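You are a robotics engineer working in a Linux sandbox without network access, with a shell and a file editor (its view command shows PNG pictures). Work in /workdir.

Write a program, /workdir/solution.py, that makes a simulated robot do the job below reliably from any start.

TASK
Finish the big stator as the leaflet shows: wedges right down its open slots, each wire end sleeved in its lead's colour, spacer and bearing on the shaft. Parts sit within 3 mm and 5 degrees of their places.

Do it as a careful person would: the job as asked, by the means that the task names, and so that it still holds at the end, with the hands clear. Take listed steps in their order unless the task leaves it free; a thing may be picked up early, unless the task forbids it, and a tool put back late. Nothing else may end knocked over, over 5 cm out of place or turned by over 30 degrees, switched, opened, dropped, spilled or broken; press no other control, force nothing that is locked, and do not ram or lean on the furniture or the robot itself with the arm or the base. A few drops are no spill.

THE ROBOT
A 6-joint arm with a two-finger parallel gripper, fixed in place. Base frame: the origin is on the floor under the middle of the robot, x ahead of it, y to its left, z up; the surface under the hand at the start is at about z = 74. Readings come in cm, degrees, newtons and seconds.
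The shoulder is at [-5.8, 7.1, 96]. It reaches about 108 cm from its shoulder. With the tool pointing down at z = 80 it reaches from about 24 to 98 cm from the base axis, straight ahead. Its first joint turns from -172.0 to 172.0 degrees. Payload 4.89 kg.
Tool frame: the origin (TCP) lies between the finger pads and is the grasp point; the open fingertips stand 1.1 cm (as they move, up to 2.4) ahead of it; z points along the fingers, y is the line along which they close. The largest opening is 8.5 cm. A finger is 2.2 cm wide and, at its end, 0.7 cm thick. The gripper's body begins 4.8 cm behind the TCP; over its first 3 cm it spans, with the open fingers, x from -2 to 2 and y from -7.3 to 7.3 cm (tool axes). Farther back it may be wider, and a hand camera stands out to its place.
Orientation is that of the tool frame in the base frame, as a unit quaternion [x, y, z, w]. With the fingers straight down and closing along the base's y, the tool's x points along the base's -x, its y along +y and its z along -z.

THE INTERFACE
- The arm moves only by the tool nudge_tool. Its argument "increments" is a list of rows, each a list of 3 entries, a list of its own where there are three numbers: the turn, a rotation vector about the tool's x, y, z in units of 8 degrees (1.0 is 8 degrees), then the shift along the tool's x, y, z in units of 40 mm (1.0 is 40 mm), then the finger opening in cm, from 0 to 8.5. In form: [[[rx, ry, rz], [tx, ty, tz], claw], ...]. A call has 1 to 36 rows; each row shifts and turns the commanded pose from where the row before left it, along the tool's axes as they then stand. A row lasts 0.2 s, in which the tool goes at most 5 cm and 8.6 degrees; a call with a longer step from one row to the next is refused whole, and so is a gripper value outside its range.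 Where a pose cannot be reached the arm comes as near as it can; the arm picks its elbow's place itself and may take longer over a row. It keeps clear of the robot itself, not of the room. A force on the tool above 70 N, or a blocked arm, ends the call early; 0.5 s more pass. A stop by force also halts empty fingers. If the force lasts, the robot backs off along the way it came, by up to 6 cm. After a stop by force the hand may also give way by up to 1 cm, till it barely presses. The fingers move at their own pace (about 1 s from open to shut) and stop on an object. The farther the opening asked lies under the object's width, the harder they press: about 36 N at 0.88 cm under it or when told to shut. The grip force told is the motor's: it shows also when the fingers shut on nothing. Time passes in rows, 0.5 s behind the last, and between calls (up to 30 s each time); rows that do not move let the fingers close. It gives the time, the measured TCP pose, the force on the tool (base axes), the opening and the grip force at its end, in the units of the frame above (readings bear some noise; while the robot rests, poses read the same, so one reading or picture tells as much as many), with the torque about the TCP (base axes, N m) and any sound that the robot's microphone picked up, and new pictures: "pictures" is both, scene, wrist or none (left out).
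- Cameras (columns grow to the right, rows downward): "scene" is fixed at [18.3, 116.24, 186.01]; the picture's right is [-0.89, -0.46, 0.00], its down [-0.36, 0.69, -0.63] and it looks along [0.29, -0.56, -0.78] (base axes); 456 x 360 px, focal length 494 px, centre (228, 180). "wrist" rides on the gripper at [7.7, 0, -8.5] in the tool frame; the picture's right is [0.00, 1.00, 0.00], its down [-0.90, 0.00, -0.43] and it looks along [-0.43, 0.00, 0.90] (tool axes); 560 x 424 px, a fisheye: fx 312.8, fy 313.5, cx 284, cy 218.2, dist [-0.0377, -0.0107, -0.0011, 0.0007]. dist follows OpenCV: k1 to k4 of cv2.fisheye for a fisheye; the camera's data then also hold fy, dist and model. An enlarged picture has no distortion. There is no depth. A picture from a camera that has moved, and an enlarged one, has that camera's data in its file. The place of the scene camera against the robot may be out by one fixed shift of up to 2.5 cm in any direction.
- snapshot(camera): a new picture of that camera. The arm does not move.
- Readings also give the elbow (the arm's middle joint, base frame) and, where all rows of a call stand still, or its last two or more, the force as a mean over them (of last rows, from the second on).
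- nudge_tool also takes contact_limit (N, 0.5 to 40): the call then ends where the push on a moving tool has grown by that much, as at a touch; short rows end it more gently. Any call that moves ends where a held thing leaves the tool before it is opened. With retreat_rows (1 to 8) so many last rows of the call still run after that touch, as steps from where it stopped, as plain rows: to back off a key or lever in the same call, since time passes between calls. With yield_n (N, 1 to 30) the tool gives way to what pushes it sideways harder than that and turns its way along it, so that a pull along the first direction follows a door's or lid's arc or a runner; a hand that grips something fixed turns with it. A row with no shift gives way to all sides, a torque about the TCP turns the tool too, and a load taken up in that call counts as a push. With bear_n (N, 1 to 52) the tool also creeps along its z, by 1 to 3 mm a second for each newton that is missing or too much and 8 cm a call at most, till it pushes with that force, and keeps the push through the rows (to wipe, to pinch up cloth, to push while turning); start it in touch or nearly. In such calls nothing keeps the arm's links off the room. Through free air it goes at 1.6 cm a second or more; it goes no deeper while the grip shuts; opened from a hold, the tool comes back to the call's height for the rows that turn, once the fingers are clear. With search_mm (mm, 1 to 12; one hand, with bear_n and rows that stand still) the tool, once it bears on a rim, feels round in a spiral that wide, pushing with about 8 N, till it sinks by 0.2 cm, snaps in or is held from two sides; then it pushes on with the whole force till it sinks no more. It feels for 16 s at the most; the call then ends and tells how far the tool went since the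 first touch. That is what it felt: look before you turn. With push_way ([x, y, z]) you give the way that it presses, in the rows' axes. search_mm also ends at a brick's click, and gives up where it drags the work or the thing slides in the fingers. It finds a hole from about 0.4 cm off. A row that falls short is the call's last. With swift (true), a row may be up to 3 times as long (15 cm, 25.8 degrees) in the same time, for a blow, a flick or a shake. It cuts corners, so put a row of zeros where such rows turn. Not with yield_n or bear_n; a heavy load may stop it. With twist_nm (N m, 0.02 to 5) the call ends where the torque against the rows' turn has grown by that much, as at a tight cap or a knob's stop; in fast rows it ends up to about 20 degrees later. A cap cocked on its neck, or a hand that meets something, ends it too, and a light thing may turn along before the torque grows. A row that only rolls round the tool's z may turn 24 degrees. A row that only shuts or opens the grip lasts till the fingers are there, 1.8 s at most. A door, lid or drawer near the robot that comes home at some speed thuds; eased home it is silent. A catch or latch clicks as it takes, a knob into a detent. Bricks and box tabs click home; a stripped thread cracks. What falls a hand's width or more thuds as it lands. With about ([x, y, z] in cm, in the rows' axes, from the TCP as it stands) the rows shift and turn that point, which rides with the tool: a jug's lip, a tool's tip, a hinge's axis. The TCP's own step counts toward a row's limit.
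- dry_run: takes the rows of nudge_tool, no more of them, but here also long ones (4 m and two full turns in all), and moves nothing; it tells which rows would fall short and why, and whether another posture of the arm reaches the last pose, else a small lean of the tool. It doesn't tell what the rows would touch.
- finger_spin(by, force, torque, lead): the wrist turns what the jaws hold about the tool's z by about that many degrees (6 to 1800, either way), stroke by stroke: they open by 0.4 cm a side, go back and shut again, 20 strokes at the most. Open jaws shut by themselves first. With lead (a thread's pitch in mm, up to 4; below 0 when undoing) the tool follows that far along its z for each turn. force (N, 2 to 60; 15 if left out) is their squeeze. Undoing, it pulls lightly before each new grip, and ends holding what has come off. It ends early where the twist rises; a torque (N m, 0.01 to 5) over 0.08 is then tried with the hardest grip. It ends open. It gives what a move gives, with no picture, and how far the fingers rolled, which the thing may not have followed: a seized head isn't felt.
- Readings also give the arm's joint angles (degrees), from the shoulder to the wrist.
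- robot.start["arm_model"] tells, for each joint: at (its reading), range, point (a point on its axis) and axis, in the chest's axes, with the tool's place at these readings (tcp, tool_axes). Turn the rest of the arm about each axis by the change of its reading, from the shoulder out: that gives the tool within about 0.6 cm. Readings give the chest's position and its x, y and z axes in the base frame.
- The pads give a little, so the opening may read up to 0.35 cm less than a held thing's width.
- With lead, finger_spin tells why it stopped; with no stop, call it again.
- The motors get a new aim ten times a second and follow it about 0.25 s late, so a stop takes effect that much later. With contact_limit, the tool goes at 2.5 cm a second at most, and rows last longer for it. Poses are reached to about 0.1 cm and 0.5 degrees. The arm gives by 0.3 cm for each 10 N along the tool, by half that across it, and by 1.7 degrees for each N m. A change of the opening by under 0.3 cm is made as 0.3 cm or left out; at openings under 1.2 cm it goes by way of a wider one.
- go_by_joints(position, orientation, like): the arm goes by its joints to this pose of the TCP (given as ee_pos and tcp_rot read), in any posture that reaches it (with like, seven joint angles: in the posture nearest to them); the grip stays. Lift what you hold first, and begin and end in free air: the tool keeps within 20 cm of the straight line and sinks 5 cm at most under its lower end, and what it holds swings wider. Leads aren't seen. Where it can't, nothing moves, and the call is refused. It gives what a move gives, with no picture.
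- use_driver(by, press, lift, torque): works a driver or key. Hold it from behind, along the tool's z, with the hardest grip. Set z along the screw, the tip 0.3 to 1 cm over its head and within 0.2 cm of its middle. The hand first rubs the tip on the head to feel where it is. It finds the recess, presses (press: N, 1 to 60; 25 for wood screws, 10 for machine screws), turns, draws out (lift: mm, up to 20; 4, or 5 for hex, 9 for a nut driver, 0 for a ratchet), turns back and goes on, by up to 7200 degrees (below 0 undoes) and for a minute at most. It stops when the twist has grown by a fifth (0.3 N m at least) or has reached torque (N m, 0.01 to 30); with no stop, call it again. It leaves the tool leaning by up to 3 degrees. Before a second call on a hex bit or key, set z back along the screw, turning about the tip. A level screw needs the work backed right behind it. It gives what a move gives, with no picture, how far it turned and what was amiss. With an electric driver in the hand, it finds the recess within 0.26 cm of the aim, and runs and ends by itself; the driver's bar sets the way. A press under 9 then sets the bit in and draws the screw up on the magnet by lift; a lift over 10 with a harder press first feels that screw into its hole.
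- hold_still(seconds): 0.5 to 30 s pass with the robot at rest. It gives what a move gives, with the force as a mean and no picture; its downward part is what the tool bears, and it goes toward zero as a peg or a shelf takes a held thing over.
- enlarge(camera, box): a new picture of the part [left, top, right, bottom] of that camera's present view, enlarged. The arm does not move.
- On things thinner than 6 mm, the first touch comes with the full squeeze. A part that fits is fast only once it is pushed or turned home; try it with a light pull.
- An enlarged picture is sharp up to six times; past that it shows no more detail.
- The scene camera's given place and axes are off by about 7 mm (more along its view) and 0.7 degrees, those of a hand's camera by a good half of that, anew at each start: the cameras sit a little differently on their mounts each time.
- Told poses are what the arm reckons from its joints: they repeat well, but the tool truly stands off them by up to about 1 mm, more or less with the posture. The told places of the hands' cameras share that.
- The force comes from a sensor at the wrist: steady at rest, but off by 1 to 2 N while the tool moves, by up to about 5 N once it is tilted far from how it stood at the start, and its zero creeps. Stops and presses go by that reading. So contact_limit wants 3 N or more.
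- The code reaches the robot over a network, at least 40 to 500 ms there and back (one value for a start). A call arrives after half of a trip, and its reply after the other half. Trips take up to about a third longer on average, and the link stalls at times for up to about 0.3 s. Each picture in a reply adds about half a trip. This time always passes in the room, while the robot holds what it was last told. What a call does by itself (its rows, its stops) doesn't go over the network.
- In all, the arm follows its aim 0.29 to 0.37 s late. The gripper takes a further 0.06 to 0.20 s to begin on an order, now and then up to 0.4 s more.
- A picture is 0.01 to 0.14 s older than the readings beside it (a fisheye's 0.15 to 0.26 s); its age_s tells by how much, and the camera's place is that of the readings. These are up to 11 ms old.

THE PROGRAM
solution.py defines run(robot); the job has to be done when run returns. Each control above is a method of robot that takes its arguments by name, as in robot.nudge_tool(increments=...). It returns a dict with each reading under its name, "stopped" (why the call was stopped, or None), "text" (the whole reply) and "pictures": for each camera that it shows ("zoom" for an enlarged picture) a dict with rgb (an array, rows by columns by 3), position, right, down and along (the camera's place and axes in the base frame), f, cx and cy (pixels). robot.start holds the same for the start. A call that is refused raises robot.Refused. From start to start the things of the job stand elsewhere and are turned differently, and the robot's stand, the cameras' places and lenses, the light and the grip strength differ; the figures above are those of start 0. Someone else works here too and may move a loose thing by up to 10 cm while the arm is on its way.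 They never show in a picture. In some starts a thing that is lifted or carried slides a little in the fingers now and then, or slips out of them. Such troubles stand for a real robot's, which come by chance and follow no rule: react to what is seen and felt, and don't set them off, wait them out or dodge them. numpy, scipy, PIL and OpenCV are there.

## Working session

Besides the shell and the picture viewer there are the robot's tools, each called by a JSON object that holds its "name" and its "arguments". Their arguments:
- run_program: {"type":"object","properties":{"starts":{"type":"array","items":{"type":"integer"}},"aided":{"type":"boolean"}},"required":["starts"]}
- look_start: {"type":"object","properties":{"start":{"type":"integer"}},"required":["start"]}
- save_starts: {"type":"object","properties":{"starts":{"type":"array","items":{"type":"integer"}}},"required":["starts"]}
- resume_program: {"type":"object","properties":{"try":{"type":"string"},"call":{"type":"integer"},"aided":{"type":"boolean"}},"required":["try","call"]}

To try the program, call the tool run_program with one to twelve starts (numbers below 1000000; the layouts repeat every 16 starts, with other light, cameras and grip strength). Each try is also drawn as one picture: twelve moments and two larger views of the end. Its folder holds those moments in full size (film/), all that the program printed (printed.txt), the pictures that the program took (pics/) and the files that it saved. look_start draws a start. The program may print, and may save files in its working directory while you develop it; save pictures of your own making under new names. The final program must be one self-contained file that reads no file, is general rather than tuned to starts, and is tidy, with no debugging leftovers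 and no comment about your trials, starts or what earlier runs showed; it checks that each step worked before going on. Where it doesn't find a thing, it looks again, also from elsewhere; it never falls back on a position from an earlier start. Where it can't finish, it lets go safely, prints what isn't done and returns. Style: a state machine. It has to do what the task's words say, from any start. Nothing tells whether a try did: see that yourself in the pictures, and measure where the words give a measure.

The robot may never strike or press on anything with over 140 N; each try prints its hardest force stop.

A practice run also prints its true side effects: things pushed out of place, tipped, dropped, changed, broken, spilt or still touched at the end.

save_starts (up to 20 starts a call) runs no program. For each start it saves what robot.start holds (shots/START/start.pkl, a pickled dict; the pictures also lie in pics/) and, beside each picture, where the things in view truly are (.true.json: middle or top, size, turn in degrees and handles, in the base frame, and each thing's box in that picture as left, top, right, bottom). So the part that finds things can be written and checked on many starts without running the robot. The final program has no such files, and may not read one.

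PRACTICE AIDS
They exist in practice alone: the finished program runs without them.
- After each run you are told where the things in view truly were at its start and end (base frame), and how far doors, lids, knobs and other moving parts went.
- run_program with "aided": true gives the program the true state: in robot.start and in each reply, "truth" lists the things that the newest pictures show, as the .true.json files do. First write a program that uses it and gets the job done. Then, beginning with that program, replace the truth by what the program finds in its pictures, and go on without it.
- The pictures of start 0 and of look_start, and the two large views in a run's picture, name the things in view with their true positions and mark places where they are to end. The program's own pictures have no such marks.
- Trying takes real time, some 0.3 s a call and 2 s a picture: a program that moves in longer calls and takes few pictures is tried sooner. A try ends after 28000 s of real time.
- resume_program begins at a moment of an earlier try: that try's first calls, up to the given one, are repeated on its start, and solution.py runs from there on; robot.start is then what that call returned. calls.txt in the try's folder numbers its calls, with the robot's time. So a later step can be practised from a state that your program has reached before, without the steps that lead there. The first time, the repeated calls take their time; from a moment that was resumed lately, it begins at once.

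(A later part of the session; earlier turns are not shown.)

```bash
cd /workdir; sed -n 1,330p dev/p4_job.py
```

```text
# ---------------------------------------------------------------- the table

class Table:
    """What is known to stand on the table, and the room that it leaves."""

    def __init__(self, stator, overview):
        self.stator, self.overview = stator, overview
        self.top = stator.at[2] - CORE_HEIGHT
        self.tint = table_hue(overview, stator)
        self.leaflet = find_leaflet(overview, self.tint, stator) or stator @ Pose([9, 0, -CORE_HEIGHT])
        self.places = {}
        self.posts = {kind.block: [kind.block.stands[0, 2] + kind.height] * len(kind.block.stands)
                      for kind in (WEDGE, SLEEVE)}
        for thing in (WEDGE_BLOCK, PEG_BLOCK, SPACER, BEARING):
            self.spot(overview, thing, stator.at, 45)

    def on_top(self, place):
        return np.r_[place[:2], self.top]

    def spot(self, view, thing, centre, half):
        """Looks for a block or a ring in the picture and notes its pose."""
        find = find_block if isinstance(thing, Block) else find_ring
        pose = find(view, self.tint, self.on_top(centre), half, thing)
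        if pose:
            self.places[thing] = pose
        return pose

    def polar(self, points):
        """The distance from the shaft and the angle round it, which is 180 at the front."""
        x, y, _ = np.moveaxis(self.stator.inverse()(points), -1, 0)
        return np.hypot(x, y), np.degrees(np.arctan2(y, x)) % 360

    def beside_block(self, block, points):
        x, y, _ = self.places[block].inverse()(points).T
        return np.maximum(abs(x) - block.size[0] / 2, abs(y) - block.size[1] / 2)

    def gaps(self, points, but=None):
        """The distance from each point to the nearest thing."""
        def from_post(at, radius, top):
            return np.maximum(np.linalg.norm((points - at)[:, :2], axis=1) - radius, points[:, 2] - top)

        core = self.stator.at
        gaps = [from_post(core, radius, core[2] + top) for radius, top in
                ((CORE_R + 0.15, WEDGE_PROUD), (BEARING.width / 2, BEARING_TOP), (0.75, SHAFT_TOP))]
        gaps += [from_post(self.stator(WIRE_R * heading(a)), 0.3, core[2] + WIRE_FOOT + SLEEVE.height)
                 for a in WIRE_ANGLES]
        x, y, z = self.leaflet.inverse()(points).T
        gaps.append(np.maximum(abs(y) - 24, 0.45 * z - 0.89 * x))
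        for thing, pose in self.places.items():
            if isinstance(thing, Block):
                gaps.append(np.maximum(self.beside_block(thing, points), points[:, 2] - self.top - BLOCK_HEIGHT))
                gaps += [from_post(pose(stand), 0.35, self.top + top)
                         for stand, top in zip(thing.stands, self.posts[thing])]
            elif thing is not but:
                gaps.append(from_post(pose.at, thing.width / 2, pose.at[2] + thing.height))
        return np.min(gaps, 0)

    def in_sight(self, view, points):
        """Whether the camera sees these points past the stator, and in front of the leaflet."""
        share = np.linspace(0, 1, 12)[:, None, None]
        rays = points + share * (view.at - points) * (self.stator.at[2] + SHAFT_TOP - self.top) / (view.at[2] - self.top)
        hidden = self.polar(rays)[0] < np.where(rays[..., 2] < self.stator.at[2] + 1.5, CORE_R + 0.3, 1.5)
        x, y, _ = self.leaflet.inverse()(points).T
        return ~hidden.any(0) & ((x < 0) | (abs(y) > 22))

    def lookouts(self, near):
        """Places that between them show the whole table, the nearest first."""
        places = [self.on_top(self.stator(r * heading(a)))
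                  for r, angles in ((14, (60, 120, 180, 240, 300)), (32, (70, 110, 155, 205, 250, 290)))
                  for a in angles]
        return [self.on_top(near)] + sorted(places, key=lambda place: np.linalg.norm((place - near)[:2]))

    def free_place(self, near):
        """A place on the bare table in front of the stator, with room all round."""
        places = np.array([self.on_top(self.stator(r * heading(a)))
                           for r in range(16, 33, 4) for a in range(130, 231, 10)])
        around = places[:, None] + np.vstack([circle(0, r, 12)[0] for r in (2, 5, 8)])
        bare = is_table(sample(self.overview.rgb, self.overview.project(around)), self.tint).mean(1)
        merit = np.minimum(self.gaps(places + UP * 0.1), 13) + 15 * bare - 0.08 * np.linalg.norm(places - near, axis=1)
        return places[np.argmax(merit)]


# ---------------------------------------------------------------- the job

@dataclass
class Task:
    name: str
    kind: Kind
    colour: str = ""
    angle: float = 0.0
    done: bool = False


class Job:
    """The state machine. Each state is a method that returns the next one.

    survey -> choose -> find -> pick -> carry -> insert -> seat or check -> choose ... -> park
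    A wedge or sleeve that has fallen goes find -> search -> gather -> carry, by way of
    lay_down where it lies awkwardly. Any trouble leads to recover.
    """

    MOST_TROUBLES = 16  # for one part
    ROUND = 13.0  # parts are carried round the stator at this distance from its shaft
    FLAT_LEAN = 60.0  # of the tool, where it takes a lying part by its end

    def __init__(self, robot):
        self.robot, self.hand = robot, Hand(robot)
        self.table = self.stator = None
        self.tasks, self.task = [], None
        self.troubles = 0
        self.last_seen = None
        self.part = None  # its pose where it stands or lies
        self.held = None  # its pose in the tool frame
        self.rest_lean = 0.0  # the tool's lean at which it can be let go on the table
        self.mouth = None

    def run(self):
        state = self.survey
        while state:
            log("STATE", state.__name__, self.task and self.task.name)  #dbg
            note(job=self, state=state.__name__)  #dbg
            try:
                state = state()
            except (Retry, self.robot.Refused) as trouble:
                print(f"{self.task.name if self.task else 'survey'}: {trouble}")
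                log("RETRY", trouble)  #dbg
                self.troubles += 1
                state = self.recover if self.troubles < self.MOST_TROUBLES + 4 else None
        left = [task.name for task in self.tasks if not task.done] if self.tasks else ["everything"]
        print("Not done: " + ", ".join(left) if left else "The stator is finished.")

    # ---- moving about

    @property
    def cruise(self):
        """The TCP's height at which the hand clears the shaft."""
        return self.stator.at[2] + SHAFT_TOP + 6.5

    def room(self, stop, opening, floor=-np.inf, but=None):
        """How far hand and wrist stay clear of things at this stop; below `floor` nothing counts."""
        points = Pose(stop[0], pointing_down(*stop[1:]))(hand_hull(opening))
        points[:, 2] = np.maximum(points[:, 2], floor)
        return min(self.table.gaps(points, but).min(), self.table.gaps(self.hand.wrist(*stop)).min() - 6)

    def merit(self, stop, opening, floor, but=None):
        """Ranks the ways to stand at a place: room and reach first, then the least turn and lean."""
        place, yaw, lean = stop
        swing = abs(wrap(yaw - bearing_of(place) + 7))
        spare = min(self.room(stop, opening, floor, but), self.hand.spare_reach(place + 3 * UP, yaw, lean), 1.5)
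        return spare - 0.002 * swing - 0.1 * max(swing - 150, 0)

    def route(self, place, yaw, lean, height):
        """Stops that lead up to the height, round the stator's front and to above the place."""
        hand = self.hand
        (r0, a0), (r1, a1) = self.table.polar(hand.at), self.table.polar(place)
        a0, a1 = a1 if r0 < 2 else a0, a0 if r1 < 2 else a1
        ends = np.array([[r0, a0, wrap(hand.yaw - bearing_of(hand.at)), hand.lean],
                         [r1, a1, wrap(yaw - bearing_of(place)), lean]])
        steps = np.linspace(*ends, int((np.ptp(ends, axis=0) / [8, 20, 30, 20]).max()) + 3)
        stops = [(np.r_[hand.at[:2], max(hand.at[2], height)], hand.yaw, hand.lean)]
        for i, (r, angle, swing, tilt) in enumerate(steps):
            at = self.stator(max(r, self.ROUND * hand.holds) * heading(angle))
            at[2] = max(height, hand.at[2] * (i == 0), place[2] * (i == len(steps) - 1))
            stops.append((at, bearing_of(at) + swing, tilt))
        stops.append((np.r_[place[:2], max(place[2], height)], yaw, lean))
        return [hand.within_reach(*stop) for stop in stops]

    def go(self, place, yaw, lean=0.0):
        """Goes to the place: the empty hand over everything, a part no higher than it needs to."""
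        hand = self.hand
        lowest = self.stator.at[2] + 2.0 + np.linalg.norm(self.held.at) if hand.holds else self.cruise
        for height in np.arange(lowest, self.cruise + 7, 3):
            stops = self.route(place, yaw, lean, height)
            if min(self.room(stop, hand.width) for stop in stops[:-1]) > 2:
                break
        hand.travel(*stops, (place, yaw, lean))

    def look_at(self, place, turn_by=0):
        """A picture of the place, from another side after each trouble."""
        hand = self.hand
        hand.opening = hand.WIDEST
        yaw = bearing_of(place) + (0, 35, -35)[(self.troubles + turn_by) % 3]
        place = hand.viewpoint(self.table.on_top(place), 33, yaw, 0)[0]
        self.go(*hand.within_reach(np.r_[place[:2], self.cruise], yaw, 0))
        return hand.look()

    # ---- seeing things

    def locate(self, thing):
        """Looks for a block or a ring where it was last seen, then all over the table."""
        table = self.table
        near = table.places[thing].at if thing in table.places else self.last_seen
        for i, lookout in enumerate(table.lookouts(near)):
            view = self.look_at(lookout, i)
            pose = table.spot(view, thing, lookout, 24)
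            if pose and np.linalg.norm(pose.at - lookout) > 6:
                view = self.look_at(pose.at, i)
                pose = table.spot(view, thing, pose.at, 16)
            if pose and isinstance(thing, Block):
                pose = fit_block(view, pose, thing)
            if pose:
                return pose
        self.troubles += 4
        raise Retry(f"can't find the {thing.name}")

    def surfaces(self, view, lookout):
        """The level surfaces on which a fallen part may lie: middle, radius and which points belong."""
        table = self.table
        blocks = [thing for thing in table.places if isinstance(thing, Block)]

        def on(block):
            return lambda points: table.in_sight(view, points) & (table.beside_block(block, points) < 0)

        def on_table(points):
            return np.all([table.in_sight(view, points)] + [table.beside_block(b, points) > 0 for b in blocks], 0)

        return [(lookout, 20, on_table)] + [(table.places[block].at + UP * BLOCK_HEIGHT, 9, on(block)) for block in blocks
                                            if np.linalg.norm(table.places[block].at - lookout) < 20]

    def see_lying(self, near, half):
        """The pose of the task's part where it lies near this point, from an enlarged picture, or None."""
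        view = self.hand.zoom(circle(near, half + 2.5, 12)[0])
        pose, score = fit_bar(view, self.table.tint, near, half, self.task.kind, self.task.colour)
        log("  lying", near, pose and pose.at, pose and pose.yaw, score)  #dbg
        return pose if score > 0.55 else None

    def see_part(self, pose):
        """An enlarged picture of the task's part at this pose, and the image in which its edges show."""
        kind = self.task.kind
        view = self.hand.zoom(pose(box(kind.width + 0.6, kind.width + 0.6, 0, kind.height)))
        return view, view.rgb if kind.block else grey(view.rgb)

    def see_held(self, *spans):
        """Measures the part in the fingers: whether it has slid down, and where it is within the spans."""
        hand, kind = self.hand, self.task.kind
        if not hand.holds:
            raise Retry("it slipped out")
        pose = hand.pose @ self.held
        view, image = self.see_part(pose)
        edges = only(kind.edges, lambda z: z < 1.4)
        before = max(edge_scores(view, image, edges, pose, np.outer(np.linspace(-0.25, 0.25, 21), UP)))
        slid, score = seek(view, image, edges, Pose(pose.at - UP * 0.6, pose.axes), UP * 0.35, 0.06 * hand.axes[:, 1])
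        log("  slide", before, score, slid.at - pose.at)  #dbg
        if score > before + 0.12 and hand.lean < self.FLAT_LEAN / 2:
            pose = Pose(np.r_[pose.at[:2], slid.at[2]], pose.axes)
        if spans:
            pose, score = seek(view, image, edges, pose, *spans)
        log("  held", (hand.pose @ self.held).inverse()(pose.at), score, hand.width)  #dbg
        truth_near(hand, pose @ Pose(UP * kind.height / 2), kind.name)  #dbg
        self.held = hand.pose.inverse() @ pose

    def see_stator(self):
        """The stator as the camera sees it from here, which takes out the arm's own error."""
        own, outward = stator_edges([task.angle for task in self.tasks if task.kind is WEDGE and not task.done])
        close = np.linalg.norm((self.stator(own) - self.hand.at)[:, :2], axis=1) < 8
        own, outward = own[close], outward[close]
        view = self.hand.zoom(self.stator(own))

        def edges(view, pose):
            return own, level_normals(view, pose(own), outward @ pose.axes.T)[1]

        pose, share = fit(view, grey(view.rgb), edges, self.stator, [0.1, 0.1, 0, 0, 0, 0], (0.15, 0.08, 0.05), 4)
        log("  stator", pose.at - self.stator.at, share, len(own))  #dbg
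        return pose if share * len(own) > 20 and np.linalg.norm(pose.at - self.stator.at) < 0.25 else self.stator

    def mouth_on(self, stator):
        """Where the task's part goes in; x is the way of a wedge's broad side."""
        kind, angle = self.task.kind, self.task.angle
        if kind is WEDGE:
            return stator @ level(SLOT_R * heading(angle), angle + 90)
        if kind is SLEEVE:
            return stator @ level(WIRE_R * heading(angle) + UP * WIRE_TIP, angle + 180)
        return stator @ Pose(UP * SHAFT_TOP)

    # ---- states

    def survey(self):
        """Finds the stator, calibrates the hand camera on it and reads its leads."""
        hand = self.hand
        rough = None
        if self.troubles % 2 == 0:
            scene = View(self.robot.snapshot(camera="scene")["pictures"]["scene"])
            rough = find_stator(scene, np.array([45, 0, 81.0]), 90)
        if rough is None:
            rough = 70 * heading((30, 0, 60, -30)[self.troubles // 2 % 4]) + 81 * UP
        hand.travel(hand.within_reach(*hand.viewpoint(rough, 40, bearing_of(rough), 8)))
        overview = hand.look()
        rough = find_stator(overview, rough, 30)
        if rough is None:
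            raise Retry("can't find the stator")
        rough = rough - UP * 0.55
        azimuth = bearing_of(rough) + (0, 25, -25)[self.troubles % 3]
        views = []
        for yaw, lean, distance in ((0, 10, 28), (-80, 0, 26), (0, -20, 28), (80, 0, 26)):
            hand.travel(hand.within_reach(*hand.viewpoint(rough + UP, distance, azimuth + yaw, lean)))
            views.append(hand.zoom(np.vstack([circle(rough, 7.3, 12)[0], rough + UP * 9])))
        stator, _ = calibrate(views, rough, 2.0)

        hand.opening = 0
        hand.travel((stator(UP * (SHAFT_TOP + 5 + finger_reach(0))), azimuth, 0),
                    (stator(UP * (SHAFT_TOP + 1 + finger_reach(0))), azimuth, 0))
        if not hand.feel_down(1.8):
            raise Retry("can't feel the shaft")
        felt = np.r_[stator.at[:2], hand.at[2] - finger_reach(0) - SHAFT_TOP]
        log("  felt", felt[2], stator.at[2])  #dbg
        hand.shift(UP * 3, pace=1)
        self.stator, hand.mount = calibrate(views, felt, 0.01)

        self.table = Table(self.stator, overview.correct(hand.mount))
        leads = read_leads(views, self.stator, self.table.tint)
        self.tasks = ([Task(f"wedge at {angle} degrees", WEDGE, "pale", angle) for angle in SLOT_ORDER]
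                      + [Task("spacer", SPACER), Task("bearing", BEARING)]
                      + [Task(f"{colour} sleeve", SLEEVE, colour, leads[colour]) for colour in SLEEVE_ORDER])
        return self.choose

    def choose(self):
        task = next((task for task in self.tasks if not task.done), None)
        if task is not self.task:
            self.task, self.troubles, self.last_seen = task, 0, self.stator.at
        return self.find if task and self.troubles < self.MOST_TROUBLES else self.park

    def find(self):
        """Finds the part where it stands: a ring on the table, a wedge or sleeve in its block."""
        table, kind = self.table, self.task.kind
        if not kind.block:
            self.part = self.locate(kind)
            return self.pick
        block = kind.block
```

```bash
cd /workdir; sed -n 330,700p dev/p4_job.py
```

```text
        block = kind.block
        pose = self.locate(block)
        view = self.hand.zoom(pose(box(*block.size, 0, 5)))
        table.places[block] = pose = fit_block(view, pose, block) or pose
        stands = [pose @ Pose(stand) for stand in block.stands]
        colours = SLEEVE_ORDER if kind is SLEEVE else [self.task.colour]
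        sure = {colour: np.array([stands_at(view, table.tint, stand, kind, colour, 0.15)[1] for stand in stands])
                for colour in colours}
        log("  stands", *sure.values())  #dbg
        table.posts[block] = np.where(np.max(list(sure.values()), 0) > 0.45,
                                      block.stands[:, 2] + kind.height, BLOCK_HEIGHT + block.pegs)
        best = np.argmax(sure[self.task.colour])
        self.part = stands[best]
        return self.pick if sure[self.task.colour][best] > 0.45 else self.search

    def pick(self):
        """Takes the standing part by its top."""
        hand, kind, part = self.hand, self.task.kind, self.part
        grasp = UP * (kind.height - kind.held)
        yaws = part.yaw + np.array([0, 180]) if kind.block else bearing_of(part.at) + np.arange(-120, 121, 10)
        floor = self.table.top + (7.0 if kind.block else 0.9)
        stops = [(part.at + grasp - pointing_down(yaw, lean)[:, 2] * finger_reach(kind.width), yaw, lean)
                 for yaw in yaws for lean in (0, -5, -10, -15, -20, 10, 20)]
        place, yaw, lean = max(stops, key=lambda s: self.merit(s, kind.opening, floor, kind) - 0.04 * abs(s[2]))
        grasp = place - part.at
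        hand.opening = kind.opening
        self.go(place + UP * (kind.held + 1.5), yaw, lean)

        part = level(part.at, yaw)
        view, image = self.see_part(part)
        if kind.block:
            part, score = stands_at(view, self.table.tint, part, kind, self.task.colour, 0.3)
        else:
            part, score = seek(view, image, kind.edges, part, *(0.35 * part.axes.T[:2]))
        log("  part", part.at, part.at - self.part.at, score, yaw, lean)  #dbg
        if score < 0.35:
            raise Retry("it isn't where it was")
        hand.settle(part.at + grasp + UP * (kind.held + 0.4))
        if not hand.shift(-UP * (kind.held + 0.4), pace=0.3, contact_limit=5):
            raise Retry("the fingers met something")
        hand.grip(0)
        if abs(hand.width - kind.width) > 0.2:
            hand.grip(kind.opening)
            raise Retry("it isn't in the fingers")
        self.held, self.rest_lean = hand.pose.inverse() @ part, 50.0 if kind.block else lean
        self.table.places.pop(kind, None)
        hand.shift(UP * 3.0, pace=0.3)
        self.see_held(0.15 * part.axes[:, 0], 0.12 * part.axes[:, 1])
        return self.carry

    def search(self):
        """Looks for a fallen wedge or sleeve, first where it was lost."""
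        kind = self.task.kind
        for i, lookout in enumerate(self.table.lookouts(self.last_seen)):
            view = self.look_at(lookout, i)
            for middle, radius, belongs in self.surfaces(view, lookout):
                tried = []

                def allowed(points):
                    return np.all([belongs(points)] + [np.linalg.norm(points - at, axis=1) > 2 for at in tried], 0)

                for _ in range(3):
                    score, pose = find_bar(view, self.table.tint, middle + UP * kind.width, radius, kind,
                                           self.task.colour, allowed)
                    log("  bar", score, pose and pose.at)  #dbg
                    if score < 0.25:
                        break
                    tried.append(pose.at)
                    self.part = self.see_lying(pose.at - UP * kind.width, 0.6)
                    if self.part:
                        self.last_seen = self.part.at
                        return self.gather
        self.troubles += 4
        raise Retry("can't find it")

    def grasps(self, part):
        """The ways to take a lying part, each (stop, opening, preference); first those by its end."""
        length = self.task.kind.height

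        def stop(point, x, yaw, lean, opening):
            return (point - pointing_down(yaw, lean) @ [x, 0, finger_reach(opening)], yaw, lean), opening

        for yaw in (part.yaw, part.yaw + 180):
            yield *stop(part.at + (length / 2 - 0.7) * heading(yaw), -FINGER_HALF, yaw, self.FLAT_LEAN, 1.8), 0.6
            for x in (0, -1, 1, -2, 2):
                yield *stop(part.at, x, yaw, 0, 1.8), -0.1 * abs(x)
                yield *stop(part.at, x, yaw, 0, 1.1), -0.1 * abs(x) - 0.35
            for x in (0, -0.9, 0.9):
                yield *stop(part.at, x, yaw + 90, 0, length + 1.0), -0.1 * abs(x) - 0.3
            for x, lean in ((FINGER_HALF, -15), (-FINGER_HALF, 15)):
                yield *stop(part.at, x, yaw, lean, 1.8), -0.25
                yield *stop(part.at, x, yaw + 90, lean, length + 1.0), -0.45

    def gather(self):
        """Takes up a lying wedge or sleeve: by its end with the tool laid over, else as there is room."""
        hand, kind, part = self.hand, self.task.kind, self.part
        merits = [(self.merit(stop, opening, part.at[2] + 0.9), liking) for stop, opening, liking in self.grasps(part)]
        choice = int(np.argmax([merit + liking if merit > 0 else merit - 2 for merit, liking in merits]))
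        (place, yaw, lean), hand.opening, _ = list(self.grasps(part))[choice]
        log("  grasp", choice, merits[choice], yaw, lean, hand.opening)  #dbg
        self.go(place + UP * 3, yaw, lean)

        seen = self.see_lying(part.at, 1.0)
        if seen is None:
            raise Retry("it isn't where it was")
        part = level(seen.at, part.yaw + wrap(seen.yaw - part.yaw, 180))
        (place, yaw, lean), opening, _ = list(self.grasps(part))[choice]
        hand.travel((place + UP * 2, yaw, lean))
        hand.settle(place + UP * 1.0, 0.08)
        if not hand.feel_down(3.0):
            raise Retry("nothing lies under the fingers")
        surface = part.at + UP * (hand.at[2] - place[2])
        log("  touched", surface[2] - part.at[2])  #dbg
        hand.grip(0)
        if not hand.holds:
            hand.grip(opening)
            raise Retry("it isn't in the fingers")

        along = heading(hand.yaw) if opening < kind.height else part.axes[:, 0]
        side = np.cross(UP, along)
        flat = kind is SLEEVE or hand.width > 0.44
        lying = np.stack([side, UP, along] if flat else [-UP, side, along], 1)
        middle = surface + UP * (kind.width / 2 if flat else 0.3)
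        self.held, self.rest_lean = hand.pose.inverse() @ Pose(middle - along * kind.height / 2, lying), lean
        hand.shift(UP * 2.0, pace=0.3)
        if lean < self.FLAT_LEAN:
            return self.lay_down
        self.see_held(0.3 * along, 0.15 * side)
        return self.carry

    def lay_down(self):
        """Lays what the fingers hold on a free place of the table."""
        hand = self.hand
        self.troubles += 1
        place = self.table.free_place(hand.at)
        yaw = bearing_of(place) + (0 if hand.width > 1 else 90)
        tips = pointing_down(yaw, self.rest_lean) @ [0, 0, finger_reach(hand.width)]
        self.go(place - tips + UP * 4, yaw, self.rest_lean)
        hand.feel_down(5.0)
        hand.grip(min(hand.width + 1.2, hand.WIDEST))
        hand.shift(UP * 3)
        self.last_seen = place
        return self.choose

    def carry(self):
        """Brings the part upright over its mouth."""
        kind, mouth = self.task.kind, self.mouth_on(self.stator)
        up = self.held.axes[:, 2]
        lean = np.degrees(np.arctan2(up[0], -up[2]))
        yaws = [mouth.yaw]
        if kind is WEDGE:
            yaws = mouth.yaw - bearing_of(pointing_down(0, lean) @ self.held.axes[:, 0]) + np.array([0, 180])
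        stops = [(mouth.at + UP * 2 - pointing_down(yaw, lean) @ self.held.at, yaw, lean) for yaw in yaws]
        self.go(*max(stops, key=lambda stop: self.merit(stop, kind.width, self.stator.at[2] + 6)))
        return self.insert

    def insert(self):
        """Sets the part into its mouth; where it lands on the rim, tries the places round about."""
        hand, kind = self.hand, self.task.kind
        self.mouth = mouth = self.mouth_on(self.see_stator())
        self.see_held()
        entry = mouth.at - hand.axes @ self.held.at
        for step in ((0, 0), (0, 1), (0, -1), (1, 0), (-1, 0), (1, 1), (-1, -1), (1, -1), (-1, 1),
                     (0, 2), (0, -2), (2, 0), (-2, 0)):
            hand.settle(entry + mouth.axes @ np.r_[np.multiply(step, kind.play), 0.3])
            if not hand.holds or hand.press(entry[2] - 0.45, 6 if kind is SLEEVE else 11) < 0.15:
                break
            log("  missed", step)  #dbg
            hand.relax()
            hand.shift(UP * 0.3)
        else:
            raise Retry("it doesn't go in")
        if hand.holds:
            depth = 0.75 if kind.push_fit else 0.1 + (WIRE_TIP - WIRE_FOOT if kind is SLEEVE else SHAFT_TOP - SPACER_FOOT)
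            left = hand.press(entry[2] - depth, 13 if kind.push_fit else 5)
            log("  inserted", left)  #dbg
            hand.relax()
        hand.grip(hand.width + 1.0)
        hand.shift(UP * (kind.held + 0.8))
        return self.seat if kind.push_fit else self.check

    def seat(self):
        """Pushes a wedge or the bearing home with the fingertips, and feels that it is."""
        hand, mouth = self.hand, self.mouth
        if self.task.kind is WEDGE:
            opening, yaw, start = 0, mouth.yaw + 90, WEDGE.height + 0.2
            home = mouth.at + UP * WEDGE_PROUD - 0.5 * heading(yaw)
        else:
            opening, yaw, start = 1.8, hand.yaw, BEARING.height + 0.2
            home = mouth.at + UP * (BEARING_TOP - SHAFT_TOP)
        home[2] += finger_reach(opening)
        above = np.r_[home[:2], mouth.at[2] + start + finger_reach(opening)]
        hand.travel((np.r_[hand.at[:2], above[2] + 2], hand.yaw, hand.lean))
        hand.opening = opening
        hand.travel((above + UP * 2, yaw, 0), (above, yaw, 0))
        hand.settle(above, 0.06)
        hand.press(home[2], 48)
        if hand.push < 40:
            hand.shift(-UP * 0.3, pace=0.15, rest=2)
        proud, push = hand.at[2] - home[2], hand.push
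        log("  seated", proud, push)  #dbg
        hand.shift(UP * 3)
        if proud > 0.22 and self.troubles < self.MOST_TROUBLES:
            self.troubles += 4
            return self.seat
        if abs(proud) > 0.22 or push < 3:
            raise Retry("it isn't in its place")
        self.task.done = True
        return self.choose

    def check(self):
        """Sees that a sleeve or the spacer sits where it should."""
        hand, kind = self.hand, self.task.kind
        hand.shift(UP * 2, pace=1)
        place = level(np.r_[self.mouth.at[:2], self.stator.at[2] + (WIRE_FOOT if kind is SLEEVE else SPACER_FOOT)], hand.yaw)
        view, image = self.see_part(place)
        pose, score = seek(view, image, kind.edges, place, *(0.2 * place.axes.T[:2]))
        log("  check", pose.at - place.at, score)  #dbg
        if score < 0.1:
            raise Retry("it isn't in its place")
        self.task.done = True
        return self.choose

    def recover(self):
        """Gets the hand clear and empty."""
        hand = self.hand
        self.last_seen = hand.at
        hand.shift(UP * 3)
        if not self.tasks:
            return self.survey if self.troubles < 8 else None
        return self.lay_down if hand.holds else self.choose

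    def park(self):
        self.look_at(self.stator([-8, 0, 0]))
        return None


def run(robot):
    Job(robot).run()
```

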